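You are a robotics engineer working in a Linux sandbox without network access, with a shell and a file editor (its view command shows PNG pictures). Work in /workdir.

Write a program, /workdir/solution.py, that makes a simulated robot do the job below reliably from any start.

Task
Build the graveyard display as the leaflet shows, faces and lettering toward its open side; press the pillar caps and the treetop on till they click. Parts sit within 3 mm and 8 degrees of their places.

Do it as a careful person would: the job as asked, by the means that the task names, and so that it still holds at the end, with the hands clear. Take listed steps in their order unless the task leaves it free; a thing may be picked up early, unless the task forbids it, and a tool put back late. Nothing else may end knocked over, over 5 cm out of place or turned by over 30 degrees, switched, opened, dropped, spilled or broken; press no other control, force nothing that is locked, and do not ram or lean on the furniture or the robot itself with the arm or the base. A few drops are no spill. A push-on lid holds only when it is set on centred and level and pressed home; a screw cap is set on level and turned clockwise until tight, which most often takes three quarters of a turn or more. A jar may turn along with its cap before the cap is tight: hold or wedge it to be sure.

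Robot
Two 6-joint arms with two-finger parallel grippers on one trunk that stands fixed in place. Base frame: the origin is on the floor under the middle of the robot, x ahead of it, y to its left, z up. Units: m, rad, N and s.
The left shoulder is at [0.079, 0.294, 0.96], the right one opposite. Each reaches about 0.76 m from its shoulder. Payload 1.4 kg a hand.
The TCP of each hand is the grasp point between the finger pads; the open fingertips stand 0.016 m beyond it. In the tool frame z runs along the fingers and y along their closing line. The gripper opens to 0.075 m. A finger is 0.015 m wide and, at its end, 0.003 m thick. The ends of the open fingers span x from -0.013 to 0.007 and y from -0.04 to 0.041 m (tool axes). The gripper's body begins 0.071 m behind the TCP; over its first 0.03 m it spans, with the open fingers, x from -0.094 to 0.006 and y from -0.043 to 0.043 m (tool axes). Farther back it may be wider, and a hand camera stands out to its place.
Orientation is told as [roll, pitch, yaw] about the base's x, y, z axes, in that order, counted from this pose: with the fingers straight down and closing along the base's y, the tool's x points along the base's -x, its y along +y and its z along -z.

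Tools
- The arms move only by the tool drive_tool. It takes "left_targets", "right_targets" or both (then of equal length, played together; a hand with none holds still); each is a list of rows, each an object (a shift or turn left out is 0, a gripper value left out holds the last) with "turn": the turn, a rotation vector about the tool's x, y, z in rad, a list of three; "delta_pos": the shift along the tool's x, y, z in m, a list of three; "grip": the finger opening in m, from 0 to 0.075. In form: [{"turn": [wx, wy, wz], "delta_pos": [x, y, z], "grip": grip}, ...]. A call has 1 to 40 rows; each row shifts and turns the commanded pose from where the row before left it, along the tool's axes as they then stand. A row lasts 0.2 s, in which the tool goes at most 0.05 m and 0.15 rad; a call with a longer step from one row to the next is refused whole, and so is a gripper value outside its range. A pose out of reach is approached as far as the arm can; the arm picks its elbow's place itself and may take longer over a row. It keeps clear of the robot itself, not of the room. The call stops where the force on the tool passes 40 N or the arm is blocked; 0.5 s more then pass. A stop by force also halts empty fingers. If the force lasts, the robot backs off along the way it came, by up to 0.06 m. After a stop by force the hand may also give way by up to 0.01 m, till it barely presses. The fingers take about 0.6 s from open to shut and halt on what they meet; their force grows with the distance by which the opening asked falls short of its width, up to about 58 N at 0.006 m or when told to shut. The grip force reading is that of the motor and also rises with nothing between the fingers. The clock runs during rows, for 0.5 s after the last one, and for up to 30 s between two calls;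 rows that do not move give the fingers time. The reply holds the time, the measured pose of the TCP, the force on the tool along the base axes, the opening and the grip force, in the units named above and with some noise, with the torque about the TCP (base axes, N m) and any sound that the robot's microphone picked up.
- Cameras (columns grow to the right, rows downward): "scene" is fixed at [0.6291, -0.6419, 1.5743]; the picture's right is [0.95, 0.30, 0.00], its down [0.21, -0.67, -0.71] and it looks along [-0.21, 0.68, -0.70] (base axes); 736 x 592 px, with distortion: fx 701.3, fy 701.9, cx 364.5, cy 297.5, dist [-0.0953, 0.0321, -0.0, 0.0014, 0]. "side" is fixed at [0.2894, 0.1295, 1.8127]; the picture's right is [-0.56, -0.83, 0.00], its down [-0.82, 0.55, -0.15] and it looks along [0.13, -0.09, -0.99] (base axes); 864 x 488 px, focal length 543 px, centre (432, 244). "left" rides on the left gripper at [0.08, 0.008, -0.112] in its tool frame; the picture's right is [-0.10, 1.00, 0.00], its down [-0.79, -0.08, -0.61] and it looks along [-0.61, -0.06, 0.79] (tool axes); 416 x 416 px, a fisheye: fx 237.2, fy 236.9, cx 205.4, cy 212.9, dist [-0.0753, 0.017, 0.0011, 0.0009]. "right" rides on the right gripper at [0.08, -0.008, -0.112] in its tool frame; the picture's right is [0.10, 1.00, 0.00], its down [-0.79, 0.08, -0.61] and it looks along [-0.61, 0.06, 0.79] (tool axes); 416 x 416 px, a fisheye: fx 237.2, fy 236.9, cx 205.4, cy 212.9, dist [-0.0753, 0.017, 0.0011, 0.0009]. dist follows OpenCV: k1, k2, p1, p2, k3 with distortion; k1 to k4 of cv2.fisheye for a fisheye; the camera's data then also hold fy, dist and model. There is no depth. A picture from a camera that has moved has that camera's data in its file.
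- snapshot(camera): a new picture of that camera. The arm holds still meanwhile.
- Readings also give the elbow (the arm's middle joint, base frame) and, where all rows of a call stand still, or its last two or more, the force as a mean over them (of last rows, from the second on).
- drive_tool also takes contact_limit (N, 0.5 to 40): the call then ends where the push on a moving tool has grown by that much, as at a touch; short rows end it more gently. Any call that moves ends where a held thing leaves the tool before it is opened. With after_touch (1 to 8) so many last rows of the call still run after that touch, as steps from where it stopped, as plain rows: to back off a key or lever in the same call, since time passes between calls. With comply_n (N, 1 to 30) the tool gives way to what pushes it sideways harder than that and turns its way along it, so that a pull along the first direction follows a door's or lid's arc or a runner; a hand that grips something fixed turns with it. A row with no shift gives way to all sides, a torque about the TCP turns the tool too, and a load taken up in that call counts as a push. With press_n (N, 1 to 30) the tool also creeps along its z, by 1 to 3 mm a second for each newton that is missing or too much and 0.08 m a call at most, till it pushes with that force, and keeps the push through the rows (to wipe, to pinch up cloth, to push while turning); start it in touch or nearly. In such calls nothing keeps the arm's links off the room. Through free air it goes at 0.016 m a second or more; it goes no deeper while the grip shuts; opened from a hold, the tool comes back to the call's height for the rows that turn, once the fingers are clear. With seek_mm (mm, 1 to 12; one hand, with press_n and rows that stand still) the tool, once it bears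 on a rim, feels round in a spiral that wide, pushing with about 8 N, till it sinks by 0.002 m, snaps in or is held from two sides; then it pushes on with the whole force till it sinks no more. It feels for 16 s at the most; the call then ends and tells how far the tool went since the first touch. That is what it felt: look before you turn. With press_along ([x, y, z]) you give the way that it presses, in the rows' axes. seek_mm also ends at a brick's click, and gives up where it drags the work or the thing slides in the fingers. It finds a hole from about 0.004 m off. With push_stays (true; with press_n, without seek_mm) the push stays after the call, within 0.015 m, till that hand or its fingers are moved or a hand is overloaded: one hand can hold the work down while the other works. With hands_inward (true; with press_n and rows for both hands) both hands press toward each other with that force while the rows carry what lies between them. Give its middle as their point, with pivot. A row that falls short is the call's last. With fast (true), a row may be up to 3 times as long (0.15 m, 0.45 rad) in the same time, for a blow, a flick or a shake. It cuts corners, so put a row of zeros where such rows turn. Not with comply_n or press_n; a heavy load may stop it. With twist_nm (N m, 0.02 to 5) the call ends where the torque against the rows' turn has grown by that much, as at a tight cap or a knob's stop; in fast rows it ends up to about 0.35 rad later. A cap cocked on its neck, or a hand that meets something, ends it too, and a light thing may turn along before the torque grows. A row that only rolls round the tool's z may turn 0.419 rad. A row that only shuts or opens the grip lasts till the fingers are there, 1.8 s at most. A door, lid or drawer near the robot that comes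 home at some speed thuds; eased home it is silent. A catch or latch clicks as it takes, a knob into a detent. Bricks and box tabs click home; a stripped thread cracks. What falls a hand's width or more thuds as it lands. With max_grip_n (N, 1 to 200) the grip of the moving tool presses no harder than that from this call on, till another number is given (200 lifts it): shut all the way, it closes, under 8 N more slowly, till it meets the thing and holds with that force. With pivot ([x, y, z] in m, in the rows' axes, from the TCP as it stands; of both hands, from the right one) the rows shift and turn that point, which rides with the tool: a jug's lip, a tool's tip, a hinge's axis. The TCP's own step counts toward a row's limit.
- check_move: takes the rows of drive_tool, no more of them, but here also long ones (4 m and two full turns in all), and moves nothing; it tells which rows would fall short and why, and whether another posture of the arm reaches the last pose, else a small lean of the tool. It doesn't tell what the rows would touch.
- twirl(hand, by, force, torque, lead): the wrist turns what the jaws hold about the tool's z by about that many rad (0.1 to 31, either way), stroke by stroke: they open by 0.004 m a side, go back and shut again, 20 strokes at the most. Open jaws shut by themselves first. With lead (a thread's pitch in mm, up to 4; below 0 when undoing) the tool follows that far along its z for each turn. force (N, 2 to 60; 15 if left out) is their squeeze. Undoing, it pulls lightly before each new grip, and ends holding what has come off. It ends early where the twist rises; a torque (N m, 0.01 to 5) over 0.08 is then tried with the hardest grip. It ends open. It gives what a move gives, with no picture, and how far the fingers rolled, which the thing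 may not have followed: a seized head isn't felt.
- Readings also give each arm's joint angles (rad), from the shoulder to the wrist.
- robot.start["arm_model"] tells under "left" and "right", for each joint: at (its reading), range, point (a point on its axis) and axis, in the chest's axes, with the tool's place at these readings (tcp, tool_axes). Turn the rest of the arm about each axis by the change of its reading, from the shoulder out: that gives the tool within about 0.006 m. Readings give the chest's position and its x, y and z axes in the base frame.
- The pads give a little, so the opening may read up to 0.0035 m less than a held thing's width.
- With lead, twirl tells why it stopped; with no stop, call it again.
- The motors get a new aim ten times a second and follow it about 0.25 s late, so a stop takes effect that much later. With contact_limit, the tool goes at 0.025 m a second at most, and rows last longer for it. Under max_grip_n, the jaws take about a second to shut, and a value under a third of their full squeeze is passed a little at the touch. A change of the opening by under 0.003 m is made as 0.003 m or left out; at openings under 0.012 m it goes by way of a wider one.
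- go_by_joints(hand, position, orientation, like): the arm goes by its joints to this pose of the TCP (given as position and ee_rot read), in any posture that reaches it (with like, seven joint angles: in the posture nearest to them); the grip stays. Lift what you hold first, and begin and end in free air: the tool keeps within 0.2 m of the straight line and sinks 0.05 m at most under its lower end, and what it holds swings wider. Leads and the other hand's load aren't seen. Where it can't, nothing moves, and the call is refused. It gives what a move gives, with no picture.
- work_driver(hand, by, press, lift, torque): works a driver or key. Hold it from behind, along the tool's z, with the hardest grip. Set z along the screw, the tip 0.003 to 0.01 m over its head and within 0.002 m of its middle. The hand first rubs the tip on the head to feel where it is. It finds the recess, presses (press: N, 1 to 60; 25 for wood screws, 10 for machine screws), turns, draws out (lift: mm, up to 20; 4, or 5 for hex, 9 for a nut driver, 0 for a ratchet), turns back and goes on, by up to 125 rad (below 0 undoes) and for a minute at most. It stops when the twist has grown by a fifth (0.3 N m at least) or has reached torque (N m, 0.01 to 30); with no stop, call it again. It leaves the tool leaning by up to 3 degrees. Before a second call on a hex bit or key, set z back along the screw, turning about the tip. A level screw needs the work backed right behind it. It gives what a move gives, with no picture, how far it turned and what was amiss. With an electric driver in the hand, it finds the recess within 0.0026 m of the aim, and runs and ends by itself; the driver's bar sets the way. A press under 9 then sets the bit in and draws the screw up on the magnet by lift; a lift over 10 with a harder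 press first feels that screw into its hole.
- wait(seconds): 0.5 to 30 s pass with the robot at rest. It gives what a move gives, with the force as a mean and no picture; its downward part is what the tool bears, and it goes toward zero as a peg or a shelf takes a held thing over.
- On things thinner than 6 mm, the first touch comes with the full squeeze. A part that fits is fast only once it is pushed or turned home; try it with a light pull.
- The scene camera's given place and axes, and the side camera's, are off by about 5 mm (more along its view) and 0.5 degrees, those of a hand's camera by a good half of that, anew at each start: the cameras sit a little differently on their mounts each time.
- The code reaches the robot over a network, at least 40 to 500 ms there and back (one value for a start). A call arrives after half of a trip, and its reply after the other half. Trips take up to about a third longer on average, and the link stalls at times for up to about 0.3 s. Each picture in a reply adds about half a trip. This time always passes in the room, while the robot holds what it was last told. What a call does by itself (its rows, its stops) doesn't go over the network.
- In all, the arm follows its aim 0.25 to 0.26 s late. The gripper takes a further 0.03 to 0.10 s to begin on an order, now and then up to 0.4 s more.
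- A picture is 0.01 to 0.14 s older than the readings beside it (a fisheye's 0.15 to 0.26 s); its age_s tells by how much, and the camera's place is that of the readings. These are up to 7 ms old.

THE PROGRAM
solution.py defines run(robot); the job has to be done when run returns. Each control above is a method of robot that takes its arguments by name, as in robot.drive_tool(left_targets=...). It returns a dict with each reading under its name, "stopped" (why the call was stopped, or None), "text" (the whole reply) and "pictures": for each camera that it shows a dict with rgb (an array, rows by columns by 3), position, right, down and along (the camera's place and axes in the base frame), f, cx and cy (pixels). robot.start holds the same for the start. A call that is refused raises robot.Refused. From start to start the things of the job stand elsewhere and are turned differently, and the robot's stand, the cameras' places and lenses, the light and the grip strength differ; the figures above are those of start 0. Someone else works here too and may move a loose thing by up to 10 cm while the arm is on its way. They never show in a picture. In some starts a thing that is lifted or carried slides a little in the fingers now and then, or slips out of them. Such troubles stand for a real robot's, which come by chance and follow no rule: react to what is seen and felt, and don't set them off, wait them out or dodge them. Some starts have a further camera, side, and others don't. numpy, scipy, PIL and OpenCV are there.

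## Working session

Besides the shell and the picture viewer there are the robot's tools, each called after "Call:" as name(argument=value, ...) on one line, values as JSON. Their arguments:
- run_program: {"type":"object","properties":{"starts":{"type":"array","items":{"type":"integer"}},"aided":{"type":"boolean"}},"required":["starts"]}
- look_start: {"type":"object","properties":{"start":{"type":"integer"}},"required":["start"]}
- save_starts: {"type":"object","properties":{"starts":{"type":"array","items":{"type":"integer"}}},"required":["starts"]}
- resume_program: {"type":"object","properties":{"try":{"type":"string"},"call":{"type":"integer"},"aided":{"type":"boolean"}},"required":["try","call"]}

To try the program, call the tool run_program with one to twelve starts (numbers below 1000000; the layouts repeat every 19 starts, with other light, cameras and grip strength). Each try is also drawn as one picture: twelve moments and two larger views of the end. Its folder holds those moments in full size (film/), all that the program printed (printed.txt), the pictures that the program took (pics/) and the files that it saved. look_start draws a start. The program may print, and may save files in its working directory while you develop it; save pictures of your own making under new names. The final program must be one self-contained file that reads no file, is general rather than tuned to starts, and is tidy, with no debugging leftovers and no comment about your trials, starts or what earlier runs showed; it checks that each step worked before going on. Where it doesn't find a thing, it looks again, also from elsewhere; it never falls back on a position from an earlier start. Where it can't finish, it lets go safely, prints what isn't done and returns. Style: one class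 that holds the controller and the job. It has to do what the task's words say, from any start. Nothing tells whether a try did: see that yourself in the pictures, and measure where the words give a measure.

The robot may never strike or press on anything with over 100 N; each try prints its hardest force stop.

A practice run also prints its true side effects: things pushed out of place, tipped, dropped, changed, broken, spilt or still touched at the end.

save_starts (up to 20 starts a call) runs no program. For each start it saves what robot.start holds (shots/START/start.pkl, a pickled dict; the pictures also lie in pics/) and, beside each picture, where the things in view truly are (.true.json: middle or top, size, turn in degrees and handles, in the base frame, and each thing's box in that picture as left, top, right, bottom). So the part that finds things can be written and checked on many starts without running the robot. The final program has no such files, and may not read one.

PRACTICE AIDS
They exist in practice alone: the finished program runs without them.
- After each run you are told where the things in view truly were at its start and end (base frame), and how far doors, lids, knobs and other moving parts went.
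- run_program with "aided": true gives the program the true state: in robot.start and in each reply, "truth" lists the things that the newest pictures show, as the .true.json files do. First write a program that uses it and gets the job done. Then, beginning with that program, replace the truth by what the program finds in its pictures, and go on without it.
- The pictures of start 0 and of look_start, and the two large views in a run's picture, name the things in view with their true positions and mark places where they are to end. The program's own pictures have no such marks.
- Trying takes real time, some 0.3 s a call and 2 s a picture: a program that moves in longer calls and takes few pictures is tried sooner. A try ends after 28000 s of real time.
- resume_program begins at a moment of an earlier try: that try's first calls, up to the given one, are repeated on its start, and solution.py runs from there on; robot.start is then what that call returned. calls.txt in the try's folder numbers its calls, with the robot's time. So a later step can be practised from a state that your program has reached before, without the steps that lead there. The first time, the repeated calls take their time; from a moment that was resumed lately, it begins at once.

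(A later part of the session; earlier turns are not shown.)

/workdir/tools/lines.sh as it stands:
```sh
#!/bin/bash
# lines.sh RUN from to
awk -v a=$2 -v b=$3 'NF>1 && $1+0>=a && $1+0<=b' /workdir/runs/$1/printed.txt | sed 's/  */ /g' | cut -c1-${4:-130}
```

Call:
run_program(starts=[121,140,159,104,123,142,127,99,113,105])

```text
start 121: the program ran to its end; ended at 2040 s after 888 calls; force stops 0; side effects: none; picture: runs/047_start121/film.png
truly, at the start (base frame, m): display plinth middle [0.609, 0.001, 0.753], turned -40.0 degrees; stone pillar middle [0.35, 0.056, 0.772], turned 129.0 degrees; stone pillar middle [0.537, 0.31, 0.772], turned -75.0 degrees; stone pillar middle [0.496, -0.08, 0.772], turned -39.0 degrees; stone pillar middle [0.377, 0.105, 0.772], turned 14.0 degrees; fence panel middle [0.516, 0.17, 0.766], turned -45.0 degrees; fence panel middle [0.489, 0.143, 0.766], turned -45.0 degrees; fence panel middle [0.462, 0.116, 0.766], turned -45.0 degrees; headstone middle [0.564, 0.166, 0.767], turned 111.0 degrees; stone cross middle [0.771, -0.135, 0.773], turned -45.0 degrees; tree trunk middle [0.81, -0.173, 0.78], turned -45.0 degrees; moss mound middle [0.427, -0.088, 0.753], turned -79.0 degrees; orange model pumpkin middle [0.559, -0.238, 0.755], turned 52.0 degrees; yellow model pumpkin middle [0.621, -0.224, 0.752], turned 99.0 degrees; model ghost middle [0.448, 0.022, 0.76], turned 160.0 degrees; tiny doll middle [0.581, -0.19, 0.762], turned 87.0 degrees
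truly, at the end (base frame, m): display plinth middle [0.488, -0.083, 0.753], turned -41.0 degrees; stone pillar middle [0.495, -0.179, 0.776], turned 49.0 degrees; stone pillar middle [0.392, -0.091, 0.776], turned -130.0 degrees; stone pillar middle [0.584, -0.076, 0.776], turned -41.0 degrees; stone pillar middle [0.48, 0.013, 0.776], turned -41.0 degrees; fence panel middle [0.518, 0.171, 0.766], turned -45.0 degrees; fence panel middle [0.483, 0.143, 0.756], turned -45.0 degrees; fence panel middle [0.532, -0.032, 0.778], turned -40.0 degrees; headstone middle [0.516, -0.057, 0.771], turned -40.0 degrees; stone cross middle [0.544, -0.081, 0.773], turned -40.0 degrees; tree trunk middle [0.484, -0.032, 0.779], turned 22.0 degrees; moss mound middle [0.493, -0.082, 0.757], turned 139.0 degrees; orange model pumpkin middle [0.515, -0.115, 0.771], turned -95.0 degrees; yellow model pumpkin middle [0.432, -0.092, 0.768], turned 116.0 degrees; model ghost middle [0.458, -0.06, 0.776], turned -41.0 degrees; tiny doll middle [0.461, -0.124, 0.778], turned -38.0 degrees

start 140: the program ran to its end; ended at 1848 s after 817 calls; force stops 0; side effects: none; picture: runs/047_start140/film.png
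truly, at the start (base frame, m): display plinth middle [0.609, 0.001, 0.753], turned -40.0 degrees; stone pillar middle [0.35, 0.056, 0.772], turned 129.0 degrees; stone pillar middle [0.537, 0.31, 0.772], turned -75.0 degrees; stone pillar middle [0.496, -0.08, 0.772], turned -39.0 degrees; stone pillar middle [0.377, 0.105, 0.772], turned 14.0 degrees; fence panel middle [0.516, 0.17, 0.766], turned -45.0 degrees; fence panel middle [0.489, 0.143, 0.766], turned -45.0 degrees; fence panel middle [0.462, 0.116, 0.766], turned -45.0 degrees; headstone middle [0.564, 0.166, 0.767], turned 111.0 degrees; stone cross middle [0.771, -0.135, 0.773], turned -45.0 degrees; tree trunk middle [0.81, -0.173, 0.78], turned -45.0 degrees; moss mound middle [0.427, -0.088, 0.753], turned -79.0 degrees; orange model pumpkin middle [0.559, -0.238, 0.755], turned 52.0 degrees; yellow model pumpkin middle [0.621, -0.224, 0.752], turned 99.0 degrees; model ghost middle [0.448, 0.022, 0.76], turned 160.0 degrees; tiny doll middle [0.581, -0.19, 0.762], turned 87.0 degrees
truly, at the end (base frame, m): display plinth middle [0.494, -0.09, 0.753], turned -41.0 degrees; stone pillar middle [0.398, -0.096, 0.776], turned 139.0 degrees; stone pillar middle [0.501, -0.186, 0.776], turned -131.0 degrees; stone pillar middle [0.488, 0.007, 0.776], turned 49.0 degrees; stone pillar middle [0.591, -0.083, 0.776], turned -41.0 degrees; fence panel middle [0.55, 0.214, 0.742], turned -45.0 degrees; fence panel middle [0.444, -0.045, 0.778], turned -131.0 degrees; fence panel middle [0.54, -0.039, 0.778], turned -41.0 degrees; headstone middle [0.523, -0.064, 0.771], turned -40.0 degrees; stone cross middle [0.551, -0.089, 0.773], turned -41.0 degrees; tree trunk middle [0.491, -0.039, 0.779],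 turned 17.0 degrees; moss mound middle [0.499, -0.089, 0.757], turned 139.0 degrees; orange model pumpkin middle [0.522, -0.121, 0.771], turned -96.0 degrees; yellow model pumpkin middle [0.44, -0.098, 0.768], turned 129.0 degrees; model ghost middle [0.464, -0.067, 0.776], turned -40.0 degrees; tiny doll middle [0.467, -0.13, 0.778], turned -39.0 degrees

start 159: the program ran to its end; ended at 1348 s after 605 calls; force stops 0; side effects: none; picture: runs/047_start159/film.png
truly, at the start (base frame, m): display plinth middle [0.609, 0.001, 0.753], turned -40.0 degrees; stone pillar middle [0.35, 0.056, 0.772], turned 129.0 degrees; stone pillar middle [0.537, 0.31, 0.772], turned -75.0 degrees; stone pillar middle [0.496, -0.08, 0.772], turned -39.0 degrees; stone pillar middle [0.377, 0.105, 0.772], turned 14.0 degrees; fence panel middle [0.516, 0.17, 0.766], turned -45.0 degrees; fence panel middle [0.489, 0.143, 0.766], turned -45.0 degrees; fence panel middle [0.462, 0.116, 0.766], turned -45.0 degrees; headstone middle [0.564, 0.166, 0.767], turned 111.0 degrees; stone cross middle [0.771, -0.135, 0.773], turned -45.0 degrees; tree trunk middle [0.81, -0.173, 0.78], turned -45.0 degrees; moss mound middle [0.427, -0.088, 0.753], turned -79.0 degrees; orange model pumpkin middle [0.559, -0.238, 0.755], turned 52.0 degrees; yellow model pumpkin middle [0.621, -0.224, 0.752], turned 99.0 degrees; model ghost middle [0.448, 0.022, 0.76], turned 160.0 degrees; tiny doll middle [0.581, -0.19, 0.762], turned 87.0 degrees
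truly, at the end (base frame, m): display plinth middle [0.485, -0.085, 0.753], turned -40.0 degrees; stone pillar middle [0.35, 0.056, 0.772], turned 129.0 degrees; stone pillar middle [0.537, 0.31, 0.772], turned -75.0 degrees; stone pillar middle [0.286, 0.053, 0.772], turned 1.0 degrees; stone pillar middle [0.377, 0.105, 0.772], turned 14.0 degrees; fence panel middle [0.516, 0.17, 0.766], turned -45.0 degrees; fence panel middle [0.489, 0.143, 0.766], turned -45.0 degrees; fence panel middle [0.462, 0.116, 0.766], turned -45.0 degrees; headstone middle [0.513, -0.059, 0.771], turned -40.0 degrees; stone cross middle [0.542, -0.084, 0.773], turned -40.0 degrees; tree trunk middle [0.398, -0.014, 0.747], turned -167.0 degrees; moss mound middle [0.49, -0.085, 0.757], turned -40.0 degrees; orange model pumpkin middle [0.513, -0.117, 0.771], turned -91.0 degrees; yellow model pumpkin middle [0.431, -0.094, 0.768], turned 126.0 degrees; model ghost middle [0.454, -0.062, 0.776], turned -40.0 degrees; tiny doll middle [0.458, -0.126, 0.778], turned -39.0 degrees

start 104: the program ran to its end; ended at 1720 s after 706 calls; force stops 0; side effects: none; picture: runs/047_start104/film.png
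truly, at the start (base frame, m): display plinth middle [0.615, 0.004, 0.753], turned -85.0 degrees; stone pillar middle [0.442, 0.208, 0.772], turned 154.0 degrees; stone pillar middle [0.534, 0.183, 0.772], turned 24.0 degrees; stone pillar middle [0.804, 0.235, 0.772], turned 28.0 degrees; stone pillar middle [0.491, 0.225, 0.772], turned -103.0 degrees; fence panel middle [0.685, 0.205, 0.766], turned -90.0 degrees; fence panel middle [0.647, 0.205, 0.766], turned -90.0 degrees; fence panel middle [0.609, 0.205, 0.766], turned -90.0 degrees; headstone middle [0.492, 0.065, 0.767], turned -175.0 degrees; stone cross middle [0.65, -0.191, 0.773], turned -90.0 degrees; tree trunk middle [0.65, -0.245, 0.78], turned -90.0 degrees; moss mound middle [0.531, -0.196, 0.753], turned -41.0 degrees; orange model pumpkin middle [0.438, -0.261, 0.755], turned -95.0 degrees; yellow model pumpkin middle [0.439, -0.032, 0.752], turned -13.0 degrees; model ghost middle [0.493, -0.012, 0.76], turned 170.0 degrees; tiny doll middle [0.569, -0.251, 0.762], turned -30.0 degrees
truly, at the end (base frame, m): display plinth middle [0.485, 0.01, 0.753], turned -83.0 degrees; stone pillar middle [0.545, 0.086, 0.776], turned -173.0 degrees; stone pillar middle [0.409, 0.07, 0.776], turned 7.0 degrees; stone pillar middle [0.426, -0.065, 0.776], turned 7.0 degrees; stone pillar middle [0.561, -0.049, 0.776], turned -83.0 degrees; fence panel middle [0.494, -0.057, 0.778], turned 7.0 degrees; fence panel middle [0.476, 0.077, 0.778], turned 7.0 degrees; fence panel middle [0.553, 0.018, 0.778], turned -83.0 degrees; headstone middle [0.524, 0.01, 0.771], turned -83.0 degrees; stone cross middle [0.528, -0.027, 0.773], turned -83.0 degrees; tree trunk middle [0.517, 0.05, 0.779], turned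 -61.0 degrees; moss mound middle [0.49, 0.006, 0.757], turned 97.0 degrees; orange model pumpkin middle [0.485, -0.032, 0.771], turned -36.0 degrees; yellow model pumpkin middle [0.439, 0.042, 0.768], turned 163.0 degrees; model ghost middle [0.478, 0.047, 0.776], turned -81.0 degrees; tiny doll middle [0.438, -0.001, 0.778], turned -84.0 degrees

start 123: the program ran to its end; ended at 1520 s after 617 calls; force stops 0; side effects: none; picture: runs/047_start123/film.png
truly, at the start (base frame, m): display plinth middle [0.615, 0.004, 0.753], turned -85.0 degrees; stone pillar middle [0.442, 0.208, 0.772], turned 154.0 degrees; stone pillar middle [0.534, 0.183, 0.772], turned 24.0 degrees; stone pillar middle [0.804, 0.235, 0.772], turned 28.0 degrees; stone pillar middle [0.491, 0.225, 0.772], turned -103.0 degrees; fence panel middle [0.685, 0.205, 0.766], turned -90.0 degrees; fence panel middle [0.647, 0.205, 0.766], turned -90.0 degrees; fence panel middle [0.609, 0.205, 0.766], turned -90.0 degrees; headstone middle [0.492, 0.065, 0.767], turned -175.0 degrees; stone cross middle [0.65, -0.191, 0.773], turned -90.0 degrees; tree trunk middle [0.65, -0.245, 0.78], turned -90.0 degrees; moss mound middle [0.531, -0.196, 0.753], turned -41.0 degrees; orange model pumpkin middle [0.438, -0.261, 0.755], turned -95.0 degrees; yellow model pumpkin middle [0.439, -0.032, 0.752], turned -13.0 degrees; model ghost middle [0.493, -0.012, 0.76], turned 170.0 degrees; tiny doll middle [0.569, -0.251, 0.762], turned -30.0 degrees
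truly, at the end (base frame, m): display plinth middle [0.486, 0.019, 0.753], turned -84.0 degrees; stone pillar middle [0.442, 0.208, 0.772], turned 154.0 degrees; stone pillar middle [0.534, 0.183, 0.772], turned 24.0 degrees; stone pillar middle [0.804, 0.235, 0.772], turned 28.0 degrees; stone pillar middle [0.491, 0.225, 0.772], turned -103.0 degrees; fence panel middle [0.685, 0.205, 0.766], turned -90.0 degrees; fence panel middle [0.647, 0.205, 0.766], turned -90.0 degrees; fence panel middle [0.609, 0.205, 0.766], turned -90.0 degrees; headstone middle [0.524, 0.018, 0.771], turned -84.0 degrees; stone cross middle [0.528, -0.019, 0.773], turned -84.0 degrees; tree trunk middle [0.65, -0.245, 0.78], turned -90.0 degrees; moss mound middle [0.49, 0.015, 0.757], turned 96.0 degrees; orange model pumpkin middle [0.484, -0.023, 0.771], turned -45.0 degrees; yellow model pumpkin middle [0.44, 0.05, 0.768], turned 22.0 degrees; model ghost middle [0.196, -0.001, 0.056], turned -75.0 degrees; tiny doll middle [0.437, 0.008, 0.778], turned -85.0 degrees

start 142: the program ran to its end; ended at 1566 s after 738 calls; force stops 0; side effects: none; picture: runs/047_start142/film.png
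truly, at the start (base frame, m): display plinth middle [0.615, 0.004, 0.753], turned -85.0 degrees; stone pillar middle [0.442, 0.208, 0.772], turned 154.0 degrees; stone pillar middle [0.534, 0.183, 0.772], turned 24.0 degrees; stone pillar middle [0.804, 0.235, 0.772], turned 28.0 degrees; stone pillar middle [0.491, 0.225, 0.772], turned -103.0 degrees; fence panel middle [0.685, 0.205, 0.766], turned -90.0 degrees; fence panel middle [0.647, 0.205, 0.766], turned -90.0 degrees; fence panel middle [0.609, 0.205, 0.766], turned -90.0 degrees; headstone middle [0.492, 0.065, 0.767], turned -175.0 degrees; stone cross middle [0.65, -0.191, 0.773], turned -90.0 degrees; tree trunk middle [0.65, -0.245, 0.78], turned -90.0 degrees; moss mound middle [0.531, -0.196, 0.753], turned -41.0 degrees; orange model pumpkin middle [0.438, -0.261, 0.755], turned -95.0 degrees; yellow model pumpkin middle [0.439, -0.032, 0.752], turned -13.0 degrees; model ghost middle [0.493, -0.012, 0.76], turned 170.0 degrees; tiny doll middle [0.569, -0.251, 0.762], turned -30.0 degrees
truly, at the end (base frame, m): display plinth middle [0.484, 0.009, 0.753], turned -84.0 degrees; stone pillar middle [0.545, 0.083, 0.776], turned -175.0 degrees; stone pillar middle [0.409, 0.07, 0.776], turned 6.0 degrees; stone pillar middle [0.423, -0.065, 0.776], turned -84.0 degrees; stone pillar middle [0.559, -0.052, 0.776], turned -84.0 degrees; fence panel middle [0.492, -0.059, 0.778], turned 5.0 degrees; fence panel middle [0.476, 0.076, 0.778], turned 6.0 degrees; fence panel middle [0.551, 0.015, 0.778], turned -84.0 degrees; headstone middle [0.522, 0.008, 0.771], turned -84.0 degrees; stone cross middle [0.526, -0.029, 0.773], turned -84.0 degrees; tree trunk middle [0.517, 0.047, 0.779],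 turned -64.0 degrees; moss mound middle [0.488, 0.004, 0.757], turned 96.0 degrees; orange model pumpkin middle [0.482, -0.033, 0.771], turned -37.0 degrees; yellow model pumpkin middle [0.439, 0.041, 0.768], turned 156.0 degrees; model ghost middle [0.478, 0.046, 0.776], turned -82.0 degrees; tiny doll middle [0.436, -0.002, 0.778], turned -85.0 degrees

start 127: the program ran to its end; ended at 1275 s after 574 calls; force stops 0; side effects: none; picture: runs/047_start127/film.png
truly, at the start (base frame, m): display plinth middle [0.376, 0.064, 0.753], turned -86.0 degrees; stone pillar middle [0.293, 0.188, 0.772], turned -106.0 degrees; stone pillar middle [0.313, 0.292, 0.772], turned 161.0 degrees; stone pillar middle [0.544, 0.345, 0.772], turned -51.0 degrees; stone pillar middle [0.59, 0.304, 0.772], turned 29.0 degrees; fence panel middle [0.485, 0.255, 0.766], turned -90.0 degrees; fence panel middle [0.447, 0.255, 0.766], turned -90.0 degrees; fence panel middle [0.409, 0.255, 0.766], turned -90.0 degrees; headstone middle [0.375, -0.125, 0.767], turned 29.0 degrees; stone cross middle [0.45, -0.141, 0.773], turned -90.0 degrees; tree trunk middle [0.45, -0.195, 0.78], turned -90.0 degrees; moss mound middle [0.235, 0.027, 0.753], turned -140.0 degrees; orange model pumpkin middle [0.294, -0.089, 0.755], turned -107.0 degrees; yellow model pumpkin middle [0.509, -0.147, 0.752], turned 106.0 degrees; model ghost middle [0.363, -0.236, 0.76], turned -176.0 degrees; tiny doll middle [0.354, -0.168, 0.762], turned -3.0 degrees
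truly, at the end (base frame, m): display plinth middle [0.376, 0.064, 0.753], turned -86.0 degrees; stone pillar middle [0.448, 0.0, 0.776], turned 4.0 degrees; stone pillar middle [0.439, 0.136, 0.776], turned 94.0 degrees; stone pillar middle [0.303, 0.127, 0.776], turned -177.0 degrees; stone pillar middle [0.312, -0.009, 0.776], turned 3.0 degrees; fence panel middle [0.38, -0.004, 0.778], turned 4.0 degrees; fence panel middle [0.371, 0.131, 0.778], turned 4.0 degrees; fence panel middle [0.443, 0.068, 0.778], turned -86.0 degrees; headstone middle [0.414, 0.062, 0.771], turned -88.0 degrees; stone cross middle [0.416, 0.025, 0.773], turned -86.0 degrees; tree trunk middle [0.409, 0.102, 0.779], turned -45.0 degrees; moss mound middle [0.379, 0.06, 0.757], turned -86.0 degrees; orange model pumpkin middle [0.372, 0.022, 0.771], turned 99.0 degrees; yellow model pumpkin middle [0.331, 0.096, 0.768], turned -41.0 degrees; model ghost middle [0.371, 0.102, 0.776], turned -84.0 degrees; tiny doll middle [0.327, 0.054, 0.778], turned -86.0 degrees

start 99: the program ran to its end; ended at 1592 s after 724 calls; force stops 0; side effects: none; picture: runs/047_start99/film.png
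truly, at the start (base frame, m): display plinth middle [0.52, 0.167, 0.753], turned -92.0 degrees; stone pillar middle [0.385, 0.191, 0.772], turned 154.0 degrees; stone pillar middle [0.327, 0.304, 0.772], turned -155.0 degrees; stone pillar middle [0.44, 0.357, 0.772], turned -11.0 degrees; stone pillar middle [0.617, 0.284, 0.772], turned -142.0 degrees; fence panel middle [0.585, 0.355, 0.766], turned -90.0 degrees; fence panel middle [0.547, 0.355, 0.766], turned -90.0 degrees; fence panel middle [0.509, 0.355, 0.766], turned -90.0 degrees; headstone middle [0.495, 0.009, 0.767], turned 91.0 degrees; stone cross middle [0.55, -0.041, 0.773], turned -90.0 degrees; tree trunk middle [0.55, -0.095, 0.78], turned -90.0 degrees; moss mound middle [0.433, -0.12, 0.753], turned -119.0 degrees; orange model pumpkin middle [0.369, -0.081, 0.755], turned 141.0 degrees; yellow model pumpkin middle [0.345, -0.002, 0.752], turned -145.0 degrees; model ghost middle [0.351, 0.15, 0.76], turned -175.0 degrees; tiny doll middle [0.591, 0.04, 0.762], turned -76.0 degrees
truly, at the end (base frame, m): display plinth middle [0.479, 0.192, 0.753], turned -93.0 degrees; stone pillar middle [0.415, 0.264, 0.776], turned -3.0 degrees; stone pillar middle [0.551, 0.257, 0.776], turned -93.0 degrees; stone pillar middle [0.543, 0.121, 0.776], turned -3.0 degrees; stone pillar middle [0.407, 0.128, 0.776], turned 177.0 degrees; fence panel middle [0.475, 0.124, 0.778], turned 177.0 degrees; fence panel middle [0.483, 0.26, 0.778], turned 177.0 degrees; fence panel middle [0.547, 0.188, 0.778], turned 86.0 degrees; headstone middle [0.517, 0.187, 0.771], turned -93.0 degrees; stone cross middle [0.515, 0.148, 0.773], turned -93.0 degrees; tree trunk middle [0.517, 0.227, 0.779], turned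 -75.0 degrees; moss mound middle [0.483, 0.188, 0.757], turned -93.0 degrees; orange model pumpkin middle [0.47, 0.151, 0.771], turned 158.0 degrees; yellow model pumpkin middle [0.439, 0.231, 0.768], turned 59.0 degrees; model ghost middle [0.479, 0.231, 0.776], turned -91.0 degrees; tiny doll middle [0.431, 0.189, 0.778], turned -92.0 degrees

start 113: the program ran to its end; ended at 1451 s after 621 calls; force stops 0; side effects: none; picture: runs/047_start113/film.png
truly, at the start (base frame, m): display plinth middle [0.532, 0.053, 0.753], turned -88.0 degrees; stone pillar middle [0.433, 0.291, 0.772], turned -168.0 degrees; stone pillar middle [0.696, 0.331, 0.772], turned -170.0 degrees; stone pillar middle [0.329, 0.241, 0.772], turned 118.0 degrees; stone pillar middle [0.42, 0.243, 0.772], turned 129.0 degrees; fence panel middle [0.585, 0.255, 0.766], turned -90.0 degrees; fence panel middle [0.547, 0.255, 0.766], turned -90.0 degrees; fence panel middle [0.509, 0.255, 0.766], turned -90.0 degrees; headstone middle [0.39, -0.119, 0.767], turned 172.0 degrees; stone cross middle [0.55, -0.141, 0.773], turned -90.0 degrees; tree trunk middle [0.55, -0.195, 0.78], turned -90.0 degrees; moss mound middle [0.377, -0.012, 0.753], turned -31.0 degrees; orange model pumpkin middle [0.436, -0.174, 0.755], turned 153.0 degrees; yellow model pumpkin middle [0.334, -0.124, 0.752], turned 95.0 degrees; model ghost middle [0.449, 0.19, 0.76], turned -137.0 degrees; tiny doll middle [0.594, -0.071, 0.762], turned -107.0 degrees
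truly, at the end (base frame, m): display plinth middle [0.438, 0.049, 0.753], turned -87.0 degrees; stone pillar middle [0.367, 0.113, 0.776], turned -177.0 degrees; stone pillar middle [0.374, -0.023, 0.776], turned 93.0 degrees; stone pillar middle [0.503, 0.12, 0.776], turned -177.0 degrees; stone pillar middle [0.51, -0.015, 0.776], turned 93.0 degrees; fence panel middle [0.443, -0.019, 0.778], turned 3.0 degrees; fence panel middle [0.434, 0.117, 0.778], turned 3.0 degrees; fence panel middle [0.507, 0.053, 0.778], turned -87.0 degrees; headstone middle [0.476, 0.047, 0.771], turned -86.0 degrees; stone cross middle [0.478, 0.01, 0.773], turned -87.0 degrees; tree trunk middle [0.472, 0.087, 0.779], turned -64.0 degrees; moss mound middle [0.442, 0.045, 0.757], turned 93.0 degrees; orange model pumpkin middle [0.434, 0.008, 0.771], turned 140.0 degrees; yellow model pumpkin middle [0.395, 0.083, 0.768], turned -60.0 degrees; model ghost middle [0.434, 0.086, 0.776], turned -90.0 degrees; tiny doll middle [0.391, 0.041, 0.778], turned -89.0 degrees

start 105: the program ran to its end; ended at 1445 s after 655 calls; force stops 0; side effects: none; picture: runs/047_start105/film.png
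truly, at the start (base frame, m): display plinth middle [0.645, 0.046, 0.753], turned -95.0 degrees; stone pillar middle [0.464, 0.19, 0.772], turned 2.0 degrees; stone pillar middle [0.523, 0.325, 0.772], turned 10.0 degrees; stone pillar middle [0.55, 0.267, 0.772], turned 120.0 degrees; stone pillar middle [0.525, 0.167, 0.772], turned -103.0 degrees; fence panel middle [0.685, 0.255, 0.766], turned -90.0 degrees; fence panel middle [0.647, 0.255, 0.766], turned -90.0 degrees; fence panel middle [0.609, 0.255, 0.766], turned -90.0 degrees; headstone middle [0.413, 0.189, 0.767], turned -87.0 degrees; stone cross middle [0.65, -0.141, 0.773], turned -90.0 degrees; tree trunk middle [0.65, -0.195, 0.78], turned -90.0 degrees; moss mound middle [0.472, 0.119, 0.753], turned 68.0 degrees; orange model pumpkin middle [0.528, -0.189, 0.755], turned -29.0 degrees; yellow model pumpkin middle [0.529, -0.086, 0.752], turned -163.0 degrees; model ghost middle [0.528, -0.136, 0.76], turned 107.0 degrees; tiny doll middle [0.71, -0.094, 0.762], turned -59.0 degrees
truly, at the end (base frame, m): display plinth middle [0.489, 0.05, 0.753], turned -95.0 degrees; stone pillar middle [0.562, 0.113, 0.776], turned -5.0 degrees; stone pillar middle [0.551, -0.023, 0.776], turned -5.0 degrees; stone pillar middle [0.415, -0.012, 0.776], turned 86.0 degrees; stone pillar middle [0.426, 0.124, 0.776], turned 85.0 degrees; fence panel middle [0.484, -0.018, 0.778], turned -4.0 degrees; fence panel middle [0.495, 0.118, 0.778], turned -5.0 degrees; fence panel middle [0.557, 0.044, 0.778], turned -94.0 degrees; headstone middle [0.527, 0.043, 0.771], turned -95.0 degrees; stone cross middle [0.523, 0.005, 0.773], turned -95.0 degrees; tree trunk middle [0.528, 0.083, 0.779], turned -47.0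 degrees; moss mound middle [0.493, 0.045, 0.757], turned -95.0 degrees; orange model pumpkin middle [0.479, 0.01, 0.771], turned 18.0 degrees; yellow model pumpkin middle [0.45, 0.09, 0.768], turned -141.0 degrees; model ghost middle [0.489, 0.088, 0.776], turned -95.0 degrees; tiny doll middle [0.44, 0.048, 0.778], turned -95.0 degrees
```

```bash
cd /workdir; cp -r src tmp/src_047; python tools/brief.py 047 0
```

```text
== 047_start104
371 PLAN t908 front left pillar [534.7 179.9] left cost 0.6 to front left pillar tilts 10 10 w18 z37 lean False
   391 TROUBLE no way to move the pillar 
392 PLAN t948 front right pillar [808.6 230.7] left cost 15.8 to [441.7 -237.1] tilts 72 64 w18 z49 lean True
   394 TROUBLE there is no room for the hand 
402 PLAN t973 front right pillar [807.2 230.8] left cost 14.3 to [442.1 -237.2] tilts 70 61 w18 z49 lean True
   411 TROUBLE no clear route 
500 PLAN t1189 right fence [687.1 201.8] left cost 5.1 to right fence tilts 39 30 w4 z39 lean True
   509 ! stopped in row 5 (left hand): the arm was blocked; the commanded pose is now the measured one ['stopped in row 5 (left hand): the arm was blocke 
   510 ! stopped in row 5 (left hand): the arm was blocked; the commanded pose is now the measured one ['stopped in row 5 (left hand): the arm was blocke 
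   The graveyard display is built. 
   706 END t 1719.5 cpu 156 real 1629 mem 252 plans 31
== 047_start105
   23 GAP cross [653.6 -140.6 744.0] -490/744 
   23 GAP trunk [653.5 -194.9 744.0] -443/600 
   23 GAP fence [613.0 257.0 744.0] -131/183 
   The graveyard display is built. 
   655 END t 1444.7 cpu 107 real 1438 mem 258 plans 26
== 047_start113
   1 590 PLACED front right pillar [0.9 1.0 -5.5 2.1 -0.4 0.3] False 4 4
   1 590 PLACED ghost [0.1 -0.0 -0.2 -1.7 -0.3 -6.9] False 4 4
   1 620 PLACED front right pillar [0.9 -0.2 -5.5 2.1 -0.4 0.8] False 4 4
   The graveyard display is built. 
   621 END t 1450.8 cpu 114 real 1446 mem 266 plans 23
== 047_start121
169 PLAN t410 cross [773.2 -137.7] right cost 7.2 to cross tilts 62 51 w8 z51 lean True
   177 ! stopped in row 5 (right hand): the arm was blocked; the commanded pose is now the measured one ['stopped in row 5 (right hand): the arm was bloc 
   178 ! stopped in row 5 (right hand): the held thing left the tool; the commanded pose is now the measured one ['stopped in row 5 (right hand): the hel 
   178 TROUBLE the cross has slipped out of the fingers 
180 PLAN t435 cross [773.2 -137.6] right cost 7.4 to cross tilts 62 51 w8 z51 lean True
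   187 ! stopped in row 5 (right hand): the held thing left the tool; the commanded pose is now the measured one ['stopped in row 5 (right hand): the hel 
   187 TROUBLE the cross has slipped out of the fingers 
190 PLAN t457 cross [773.2 -137.6] right cost 7.2 to cross tilts 64 54 w8 z51 lean True (more of these hidden)
   192 TROUBLE there is no room for the hand 
226 PLAN t532 cross [379.4 44.5] right cost 17.0 to cross tilts 22 70 w12 z53 lean False
   237 TROUBLE the fingers do not get to the cross 
246 PLAN t588 cross [376.4 44.2] right cost 17.4 to cross tilts 20 70 w12 z53 lean False
   252 TROUBLE the fingers do not get to the cross 
439 PLAN t1043 back left pillar [350.8 56.4] left cost 0.8 to back left pillar tilts 20 20 w18 z49 lean False
   449 TROUBLE the fingers did not get the pillar 
512 PLAN t1187 front right pillar [355.6 65.3] right cost 3.5 to front right pillar tilts 13 30 w18 z24 lean False
   515 TROUBLE there is no room for the hand 
   516 ! None ['right hand out of reach, approached as far as the arm can: row 2 (row 2: joint 4 at its end (1 is at the shoulder); short by 0.011 m and  
601 PLAN t1398 left fence [491.0 142.1] right cost 4.1 to left fence tilts 28 10 w4 z39 lean True
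   612 ! stopped in row 5 (right hand): the held thing left the tool; the commanded pose is now the measured one ['stopped in row 5 (right hand): the hel  (more of these hidden)
   612 TROUBLE the fence has slipped out of the fingers 
614 PLAN t1432 left fence [463.9 115.1] right cost 3.1 to left fence tilts 17 10 w4 z39 lean True
   628 TROUBLE the fence has slipped out of the fingers 
631 PLAN t1465 left fence [463.9 115.2] right cost 3.7 to left fence tilts 36 30 w4 z39 lean True (more of these hidden)
   645 TROUBLE the fence has slipped out of the fingers  (more of these hidden)
   650 TROUBLE the fence is not where it was 
   693 TROUBLE there is no room for the hand  (more of these hidden)
   713 TROUBLE the fingers do not get to the fence 
816 PLAN t1879 left fence [464.0 115.3] left cost 4.8 to left fence tilts 10 10 w4 z39 lean False
   822 TROUBLE the fingers do not get to the fence 
   Not done: left fence, right fence, back left cap, back right cap, front left cap, front right cap, treetop. 
   888 END t 2040.4 cpu 150 real 1562 mem 252 plans 58
== 047_start123
79 PLAN t216 aside treetop [486.4 -125.1] right cost 1.3 to [481.0 -128.3] tilts 4 4 w17 z6 lean False
   101 ! None ['heard: thud'] 
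224 PLAN t510 doll [569.1 -255.3] right cost 1.0 to doll tilts 20 20 w22 z16 lean False
   256 TROUBLE no way to move the ghost 
   265 TROUBLE no way to move the ghost 
   280 TROUBLE no way to move the ghost  (more of these hidden)
   Not done: ghost, trunk, back left pillar, back right pillar, front left pillar, front right pillar, back fence, left fence, right fence, back left cap 
   617 END t 1519.8 cpu 316 real 1516 mem 257 plans 11
== 047_start127
   The graveyard display is built. 
   574 END t 1275.3 cpu 123 real 1299 mem 247 plans 23
== 047_start140
153 PLAN t326 cross [772.8 -139.4] right cost 7.1 to cross tilts 63 53 w8 z51 lean True
   161 ! stopped in row 5 (right hand): the arm was blocked; the commanded pose is now the measured one ['stopped in row 5 (right hand): the arm was bloc 
   162 ! stopped in row 5 (right hand): the held thing left the tool; the commanded pose is now the measured one ['stopped in row 5 (right hand): the hel 
   162 TROUBLE the cross has slipped out of the fingers 
164 PLAN t350 cross [772.8 -139.4] right cost 7.4 to cross tilts 62 52 w8 z51 lean True
   166 TROUBLE there is no room for the hand 
169 PLAN t360 cross [773.0 -139.3] right cost 7.5 to cross tilts 62 51 w8 z51 lean True (more of these hidden)
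   171 TROUBLE there is no room for the hand 
189 PLAN t403 cross [395.3 47.2] right cost 20.2 to [394.4 17.2] tilts 50 41 w12 z53 lean False
   200 TROUBLE the fingers did not get the cross 
209 PLAN t456 cross [393.0 54.2] right cost 14.5 to cross tilts 20 70 w12 z53 lean False
   212 TROUBLE there is no room for the hand  (more of these hidden)
232 PLAN t508 cross [610.8 -244.8] right cost 20.2 to [612.7 -273.4] tilts 47 43 w28 z42 lean True
   241 ! stopped in row 3 (right hand): the held thing left the tool; the commanded pose is now the measured one ['stopped in row 3 (right hand): the hel 
   241 TROUBLE the cross has slipped out of the fingers 
287 PLAN t622 headstone [565.9 164.0] left cost 3.6 to [394.5 16.9] tilts 20 20 w10 z42 lean False
   293 TROUBLE the fingers do not get to the headstone 
294 PLAN t643 headstone [565.1 163.3] left cost 3.8 to [394.5 16.9] tilts 30 30 w10 z42 lean False
   298 ! None ['the left forearm leant on something, up to 4 N'] 
   299 TROUBLE the fingers do not get to the headstone 
631 PLAN t1326 right fence [517.5 167.2] right cost 5.2 to right fence tilts 37 20 w4 z39 lean True
   644 ! stopped in row 4 (right hand): the held thing left the tool; the commanded pose is now the measured one ['stopped in row 4 (right hand): the hel  (more of these hidden)
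   644 TROUBLE the fence has slipped out of the fingers 
651 PLAN t1379 right fence [463.3 113.3] right cost 3.7 to right fence tilts 36 30 w4 z39 lean True
   663 TROUBLE the fence has slipped out of the fingers 
666 PLAN t1418 right fence [517.4 167.3] right cost 5.6 to right fence tilts 37 20 w4 z39 lean True (more of these hidden)
   676 TROUBLE the fence has slipped out of the fingers  (more of these hidden)
   717 TROUBLE no way to move the fence 
   745 TROUBLE no way to move the fence 
   753 TROUBLE no way to move the fence  (more of these hidden)
   Not done: right fence, back left cap, back right cap, front left cap, front right cap, treetop. 
   817 END t 1848.3 cpu 141 real 1485 mem 250 plans 40
== 047_start142
81 PLAN t207 aside cap [412.9 43.2] left cost 0.8 to [443.0 250.0] tilts 0 0 w23 z7 lean False
   84 TROUBLE the cap is not where it was 
386 PLAN t832 front left pillar [534.2 177.7] left cost 0.6 to front left pillar tilts 10 10 w18 z37 lean False
   406 TROUBLE no way to move the pillar 
417 PLAN t887 front right pillar [822.4 240.2] left cost 6.9 to front right pillar tilts 71 60 w18 z50 lean False
   423 TROUBLE the front right pillar's place is not in sight 
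433 PLAN t944 front right pillar [241.2 448.9] left cost 3.6 to [440.8 -240.0] tilts 15 66 w18 z52 lean False
   433 TROUBLE no clear route 
519 PLAN t1105 right fence [685.8 199.0] left cost 5.0 to right fence tilts 39 30 w4 z39 lean True
   528 ! stopped in row 5 (left hand): the arm was blocked; the commanded pose is now the measured one ['stopped in row 5 (left hand): the arm was blocke 
   529 ! stopped in row 5 (left hand): the arm was blocked; the commanded pose is now the measured one ['stopped in row 5 (left hand): the arm was blocke 
   3 737 PLACED front right pillar [0.2 -0.4 2.5 0.1 0.2 -0.7] False 4 4
   The graveyard display is built. 
   738 END t 1566.1 cpu 127 real 1535 mem 249 plans 32
== 047_start159
191 PLAN t415 cross [393.9 16.2] right cost 0.9 to cross tilts 20 20 w28 z42 lean False
   269 TROUBLE the cross does not go in 
276 PLAN t552 cross [395.8 19.1] right cost 0.9 to cross tilts 20 20 w28 z42 lean False
   356 TROUBLE the cross does not go in 
489 PLAN t944 trunk [565.8 -208.7] right cost 13.6 to [579.4 -195.6] tilts 6 10 w14 z26 lean False
   497 TROUBLE the fingers did not get the trunk 
498 PLAN t964 trunk [580.6 -212.3] right cost 10.8 to [578.5 -195.3] tilts 17 17 w14 z54 lean False
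   501 TROUBLE there is no room for the hand 
541 PLAN t1090 trunk [423.4 35.0] right cost 4.9 to trunk tilts 51 40 w14 z40 lean False
   543 TROUBLE there is no room for the hand 
545 PLAN t1100 trunk [424.7 34.3] left cost 11.0 to trunk tilts 22 70 w14 z54 lean False
   556 TROUBLE the trunk's place is not in sight 
566 PLAN t1167 trunk [238.9 448.6] left cost 7.5 to trunk tilts 15 70 w13 z55 lean False
   567 ! None ['left hand out of reach, approached as far as the arm can: row 34 (row 34: the arm would meet the other arm; short by 0.021 m and 0.122 ra 
   567 TROUBLE the arm did not get through 
568 PLAN t1182 aside trunk [484.0 14.1] left cost 1.7 to [425.6 35.7] tilts 60 20 w13 z55 lean False
   568 TROUBLE no clear route 
569 PLAN t1190 aside trunk [478.9 20.8] left cost 1.7 to [425.6 35.7] tilts 59 20 w13 z55 lean False
   569 TROUBLE no clear route 
570 PLAN t1195 trunk [476.7 25.7] left cost 7.5 to trunk tilts 58 70 w13 z55 lean False (more of these hidden)
   571 ! None ['left hand out of reach, approached as far as the arm can: row 20 (row 20: the arm would meet the other arm; short by 0.006 m and 0.0 rad) 
   571 TROUBLE the arm did not get through 
572 PLAN t1202 aside trunk [446.0 -8.4] left cost 1.7 to [425.6 35.7] tilts 70 20 w13 z55 lean False (more of these hidden)
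   572 TROUBLE no clear route  (more of these hidden)
   573 ! None ['left hand out of reach, approached as far as the arm can: row 2 (row 2: the arm would meet the other arm; short by 0.004 m and 0.0 rad)'] 
   574 ! None ['left hand out of reach, approached as far as the arm can: row 1 (row 1: the arm would meet the other arm; short by 0.007 m and 0.017 rad) 
   575 ! None ['left hand out of reach, approached as far as the arm can: row 24 (row 24: the arm would meet the other arm; short by 0.005 m and 0.052 ra 
   575 TROUBLE the arm did not get through  (more of these hidden)
   576 ! None ['left hand out of reach, approached as far as the arm can: row 1 (row 1: the arm would meet the other arm; short by 0.021 m and 0.035 rad)  (more of these hidden)
   579 ! None ['left hand out of reach, approached as far as the arm can: row 1 (row 1: the arm would meet the other arm; short by 0.01 m and 0.052 rad)' 
   580 ! None ['left hand out of reach, approached as far as the arm can: row 1 (row 1: the arm would meet the other arm; short by 0.02 m and 0.017 rad)' 
   583 ! None ['left hand out of reach, approached as far as the arm can: row 12 (row 12: the arm would meet the other arm; short by 0.008 m and 0.017 ra  (more of these hidden)
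   591 ! None ['left hand out of reach, approached as far as the arm can: row 10 (row 10: the arm would meet the other arm; short by 0.019 m and 0.07 rad 
   Not done: trunk, back left pillar, back right pillar, front left pillar, front right pillar, back fence, left fence, right fence, back left cap, back  
   605 END t 1348.3 cpu 175 real 1301 mem 247 plans 51
== 047_start99
   40 GAP doll [594.8 36.2 740.0] -1355/1466 
   249 GAP cap [631.9 -1.7 744.1] -298/371 
   1 296 PLACED doll [0.2 0.0 0.3 1.0 0.1 5.8] False 4 4
388 PLAN t854 front right pillar [619.5 280.8] left cost 1.1 to front right pillar tilts 30 30 w18 z49 lean False
   393 TROUBLE the fingers do not get to the pillar 
550 PLAN t1164 front left cap [364.5 259.4] left cost 1.2 to front left cap tilts 0 0 w23 z7 lean False
   575 TROUBLE no way to move the cap 
589 PLAN t1246 front right cap [646.4 -98.8] right cost 6.8 to [381.8 23.9] tilts 40 40 w23 z7 lean False
   591 TROUBLE the cap is not where it was 
609 PLAN t1306 front right cap [368.6 -65.1] left cost 5.6 to front right cap tilts 20 20 w23 z7 lean False
   612 TROUBLE the cap is not where it was 
646 PLAN t1418 front right cap [531.9 454.7] left cost 12.4 to [376.6 32.7] tilts 12 45 w23 z7 lean False
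   648 TROUBLE there is no room for the hand 
   The graveyard display is built. 
   724 END t 1591.8 cpu 146 real 1473 mem 247 plans 27
```

```bash
cd /workdir && tools/lines.sh 047_start123 20 125 150
```

```text
21 plinth q0.11 s3.6 b0.84 
21 rack q0.37 s2.2 b0.08 
23 plinth q0.16 s4.2 b0.81 
23 stand q0.18 s2.1 b0.46 
25 plinth q0.11 s2.5 b0.87 
25 stand q0.13 s1.1 b0.69 
27 plinth q0.09 s1.7 b0.91 
27 rack q0.26 s1.4 b0.39 
27 stand q0.13 s2.4 b0.67 
29 plinth q0.14 s1.6 b0.83 
29 stand q0.13 s0.8 b0.60 
31 plinth q0.06 s3.5 b0.88 
31 rack q0.26 s1.0 b0.54 
34 stand q0.13 s1.1 b0.70 
36 plinth q0.08 s0.9 b0.89 
36 rack q0.41 s0.6 b0.19 
36 stand q0.20 s1.8 b0.74 
37 FOUND headstone [492.3 58.4 740.0] up [0.0 0.0 1.0] yaw 180 [7560.9 11922.3 9563.8] 
37 FOUND mound [531.4 -203.3 740.0] up [0.0 0.0 1.0] yaw -41 [7492.0 10539.2 8344.7] 
37 FOUND pillar [534.5 177.5 740.0] up [0.0 0.0 1.0] yaw 116 [6927.0 9193.5 8307.0] 
37 FOUND pillar [442.7 203.1 740.0] up [0.0 0.0 1.0] yaw 64 [5302.2 6903.8 6420.7] 
37 FOUND pillar [491.7 220.4 740.0] up [0.0 0.0 1.0] yaw 78 [5061.4 6758.3 6274.7] 
37 FOUND doll [569.1 -255.3 740.0] up [0.0 0.0 1.0] yaw -28 [4625.1 10875.1 6904.4] 
37 FOUND treetop [486.4 -125.1 748.3] up [-0.1 -1.0 0.1] yaw 37 [4323.8 5463.2 4745.4] 
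37 FOUND orange pumpkin [436.8 -267.5 740.0] up [0.0 0.0 1.0] yaw 15 [2979.4 3828.2 3181.1] 
37 FOUND yellow pumpkin [439.2 -37.8 740.0] up [0.0 0.0 1.0] yaw 1 [2412.3 3282.3 2624.1] 
37 FOUND cap [485.8 270.8 740.0] up [0.0 0.0 1.0] yaw 1 [2363.9 2765.0 2612.2] 
37 FOUND cap [541.4 218.5 740.0] up [0.0 0.0 1.0] yaw -13 [2333.9 2644.3 2557.8] 
37 FOUND cap [413.3 43.8 740.0] up [0.0 0.0 1.0] yaw 26 [2259.5 2898.8 2673.4] 
37 FOUND cap [478.5 153.0 740.0] up [0.0 0.0 1.0] yaw -19 [2249.4 2776.2 2627.2] 
37 FOUND pillar [806.0 228.9 740.0] up [0.0 0.0 1.0] yaw 118 [1548.1 3126.3 2732.9] 
37 FOUND pillar [805.3 228.7 740.0] up [0.0 0.0 1.0] yaw 116 [1573.5 3080.7 2733.1] 
37 FOUND ghost [759.8 -217.0 751.7] up [1.0 0.0 0.0] yaw 166 [938.0 2144.1 1986.7] 
37 DRAG [-132.5 12.8 0.0] 124.52 8.41 ['yellow pumpkin', 'headstone', 'cap', 'treetop']
37 PLAN t112 cpu19 aside headstone [492.3 58.4] left cost 0.5 to [544.0 280.1] tilts 20 20 w10 z28 lean False
39 headstone q0.05 s1.2 b0.58 
41 landed [-0.4 0.2 0.1 -0.2 -0.0 0.1] [-0.2 0.5 0.8]
42 grip 9.1 of 10.0, 58.9 N
44 headstone q0.10 s3.4 b1.00 held [7.2 -0.0 30.6]
46 headstone q0.14 s1.6 b1.00 held [8.3 0.2 30.4]
50 headstone q0.08 s1.0 b0.74 
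50 DRAG [-132.6 2.8 0.0] 124.37 7.69 ['yellow pumpkin', 'cap', 'treetop']
50 PLAN t148 cpu23 aside yellow pumpkin [439.2 -37.8] right cost 0.6 to [441.9 -189.2] tilts 0 0 w23 z8 lean False
53 yellow pumpkin q0.25 s0.5 b0.84 
55 landed [0.1 -0.3 1.0 -0.2 -0.3 -0.1] [-1.5 -1.4 0.4]
56 grip 21.4 of 23.0, 59.2 N
58 yellow pumpkin q0.34 s0.6 b1.00 held [-0.3 0.0 19.0]
61 yellow pumpkin q0.35 s0.5 b1.00 held [-0.5 -0.0 19.0]
65 yellow pumpkin q0.26 s0.8 b0.82 
65 DRAG [-132.6 12.8 0.0] 124.40 7.00 ['cap', 'treetop']
65 PLAN t185 cpu25 aside cap [413.3 43.8] left cost 0.8 to [443.5 250.6] tilts 0 0 w23 z7 lean False
68 cap q0.04 s0.7 b0.84 
70 landed [1.4 0.2 0.1 -0.1 0.0 -0.1] [-0.3 0.4 1.7]
71 grip 21.4 of 23.4, 59.4 N
73 cap q0.41 s0.8 b1.00 held [-0.1 -0.0 16.4]
75 cap q0.20 s1.3 b1.00 held [0.3 0.0 16.5]
79 cap q0.05 s0.5 b0.81 
79 DRAG [-132.6 12.8 0.0] 124.38 6.30 ['treetop']
79 PLAN t216 cpu27 aside treetop [486.4 -125.1] right cost 1.3 to [481.0 -128.3] tilts 4 4 w17 z6 lean False
82 treetop q0.18 s0.8 b0.82 
84 landed [0.5 -0.8 0.5 -0.1 -0.1 -0.1] [-1.7 -0.5 0.4]
85 grip 15.8 of 17.0, 59.3 N
87 treetop q0.38 s1.5 b1.00 held [-5.5 -0.0 12.0]
90 treetop q0.29 s0.9 b1.00 held [-5.6 -0.1 12.1]
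94 treetop q0.18 s0.6 b0.80 
94 DRAG [-132.6 12.8 0.0] 124.35 5.59 []
94 handle plinth left 3.3864872 47.59
97 plinth q0.08 s0.7 b0.90 
99 landed [0.2 1.2 -0.5 -0.0 -0.2 0.2] [-2.2 1.5 1.2]
100 grip 47.3 of 47.6, 59.1 N
101 ! None ['heard: thud']
104 plinth q0.09 s0.9 b0.90 
104 PLAN t278 cpu29 yellow pumpkin [441.2 -188.6] right cost 2.1 to yellow pumpkin tilts 0 0 w23 z8 lean False
107 yellow pumpkin q0.25 s0.6 b0.82 
109 landed [0.7 0.4 0.6 0.1 0.2 0.0] [0.7 -0.1 0.8]
110 grip 21.4 of 23.0, 59.4 N
112 yellow pumpkin q0.39 s0.5 b1.00 held [-0.6 -0.0 18.2]
115 yellow pumpkin q0.42 s0.7 b1.00 held [-0.6 -0.0 18.2]
115 plinth q0.06 s1.9 b0.85 
117 hover [-0.6 -0.7 7.5] aside [0.0 0.0] F 0.23
118 yellow pumpkin q0.41 s0.6 b1.00 held [-0.6 -0.0 18.2]
118 plinth q0.06 s1.4 b0.85 
120 hover [-0.7 0.6 0.4] aside [0.0 0.0] F -0.4
121 try [-0.1 -0.1 -6.5] aside [0.0 0.0] F 0.6
123 yellow pumpkin q0.40 s0.6 b1.00 held [-0.6 -0.0 18.2]
123 down [-0.2 0.1 0.4] aside [0.0 0.0] F 2.76
```

```bash
cd /workdir && tools/lines.sh 047_start121 575 660 170
```

```text
575 pillar q0.09 s1.7 b1.00 held [6.7 0.0 51.8]
575 down [0.5 -0.7 -0.5] aside [0.0 0.0] F 4.52
578 plinth q0.15 s2.1 b0.50 
578 pillar q0.08 s2.0 b0.46 
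578 PLACED front right pillar [0.1 0.2 0.2 -0.9 0.3 0.3] True
578 PLAN t1352 cpu116 back fence [463.9 115.2] left cost 1.2 to back fence tilts 30 30 w4 z39 lean False
581 fence q0.33 s2.3 b0.49 
583 landed [-0.9 0.4 -0.8 -0.1 0.1 -0.1] [-1.9 0.9 0.7]
584 grip 3.2 of 4.0, 49.7 N
586 fence q0.37 s2.7 b1.00 held [18.6 -0.0 44.0]
588 fence q0.30 s1.4 b1.00 held [16.9 0.2 44.8]
588 plinth q0.15 s0.8 b0.52 
588 pillar q0.11 s0.9 b0.45 
588 pillar q0.16 s0.9 b0.64 
590 hover [-0.8 0.8 6.8] aside [0.0 0.0] F -0.33
591 fence q0.29 s1.1 b1.00 held [16.3 0.2 45.2]
591 plinth q0.15 s0.9 b0.51 
591 pillar q0.12 s0.5 b0.51 
591 pillar q0.20 s1.1 b0.49 
593 hover [-0.3 0.1 -0.7] aside [0.0 0.0] F -1.1
594 try [-0.3 0.1 -8.6] aside [0.0 0.0] F 0.3
598 fence q0.23 s0.8 b1.00 held [16.3 0.1 45.2]
598 down [1.1 -1.0 0.6] aside [0.0 0.0] F 2.81
601 plinth q0.17 s0.5 b0.48 
601 fence q0.19 s1.4 b0.55 
601 PLACED back fence [0.1 0.1 -0.0 1.2 -0.2 -0.8] True
601 PLAN t1398 cpu118 left fence [491.0 142.1] right cost 4.1 to left fence tilts 28 10 w4 z39 lean True
604 fence q0.38 s2.0 b0.61 
606 landed [-0.8 -0.7 -0.5 -0.0 0.1 0.2] [-2.4 -1.9 0.4]
607 grip 6.1 of 4.0, 19.9 N
608 pull 2.00 6.10 [0.4 0.3 1.3 0.1 -0.1 0.0]
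609 pull 3.50 6.00 [0.6 -0.0 2.0 0.0 -0.0 -0.0]
610 pull 5.00 6.00 [0.4 0.3 2.2 0.1 -0.1 -0.0]
611 pull 6.50 6.30 [2.0 1.4 11.3 0.5 -0.6 -0.0]
612 ! stopped in row 5 (right hand): the held thing left the tool; the commanded pose is now the measured one ['stopped in row 5 (right hand): the held thing left the too
612 TROUBLE the fence has slipped out of the fingers
614 FOUND fence [463.9 115.1 744.0] up [0.0 0.0 1.0] yaw -45 [219.7 4351.8 2072.4] 
614 rack q0.81 s1.6 b0.33 
614 PLAN t1432 cpu119 left fence [463.9 115.1] right cost 3.1 to left fence tilts 17 10 w4 z39 lean True
616 fence q0.75 s5.6 b0.36 
618 landed [-1.1 -0.9 -2.6 -0.1 0.1 0.1] [1.5 -0.6 0.4]
621 landed [-0.6 -0.2 0.1 -0.2 0.3 0.3] [-1.7 -1.9 -0.3]
622 grip 0.0 of 4.0, 38.6 N
623 pull 2.00 0.00 [3.1 3.2 4.3 0.7 -0.7 -0.0]
624 pull 3.50 0.00 [7.1 6.9 9.8 1.7 -1.7 -0.0]
625 pull 5.00 0.00 [14.3 15.3 33.9 3.9 -3.7 0.1]
628 TROUBLE the fence has slipped out of the fingers
631 FOUND fence [463.9 115.2 744.0] up [0.0 0.0 1.0] yaw -45 [305.8 3487.7 1629.9] 
631 rack q0.80 s2.3 b0.31 
631 PLAN t1465 cpu121 left fence [463.9 115.2] right cost 3.7 to left fence tilts 36 30 w4 z39 lean True
633 fence q0.88 s6.7 b0.33 
635 landed [0.2 0.7 2.5 0.1 -0.3 0.1] [-2.9 -1.6 -0.3]
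637 landed [1.8 -0.0 2.3 0.2 -0.2 -0.0] [-2.8 -2.1 0.5]
639 landed [0.5 -0.0 2.2 0.3 -0.4 0.2] [-1.3 -1.4 0.9]
640 grip 0.0 of 4.0, 38.7 N
641 pull 2.00 0.00 [5.6 5.0 8.6 1.2 -1.3 0.0]
642 pull 3.50 0.00 [9.1 9.3 19.2 2.6 -2.3 0.2]
645 TROUBLE the fence has slipped out of the fingers
648 plinth q0.14 s0.8 b0.57 
648 FOUND fence [464.0 115.2 744.0] up [0.0 0.0 1.0] yaw -45 [380.0 3049.1 1645.5] 
648 rack q0.72 s1.3 b0.35 
648 PLAN t1501 cpu122 left fence [464.0 115.2] right cost 3.9 to left fence tilts 36 30 w4 z39 lean True
650 fence q0.91 s7.3 b0.44 
650 TROUBLE the fence is not where it was
653 plinth q0.10 s1.2 b0.65 
653 FOUND fence [491.1 142.1 744.0] up [0.0 0.0 1.0] yaw -45 [498.7 2307.6 1485.6] 
653 rack q0.63 s1.2 b0.48 
653 PLAN t1514 cpu124 left fence [491.1 142.1] right cost 5.0 to left fence tilts 26 0 w4 z39 lean True
656 fence q0.59 s5.8 b0.38 
658 landed [-1.4 -0.7 -1.0 -0.0 -0.0 0.3] [-1.2 -2.4 0.1]
659 grip 0.0 of 4.0, 37.5 N
660 pull 2.00 0.00 [5.0 5.0 6.4 1.2 -1.2 0.1]
```

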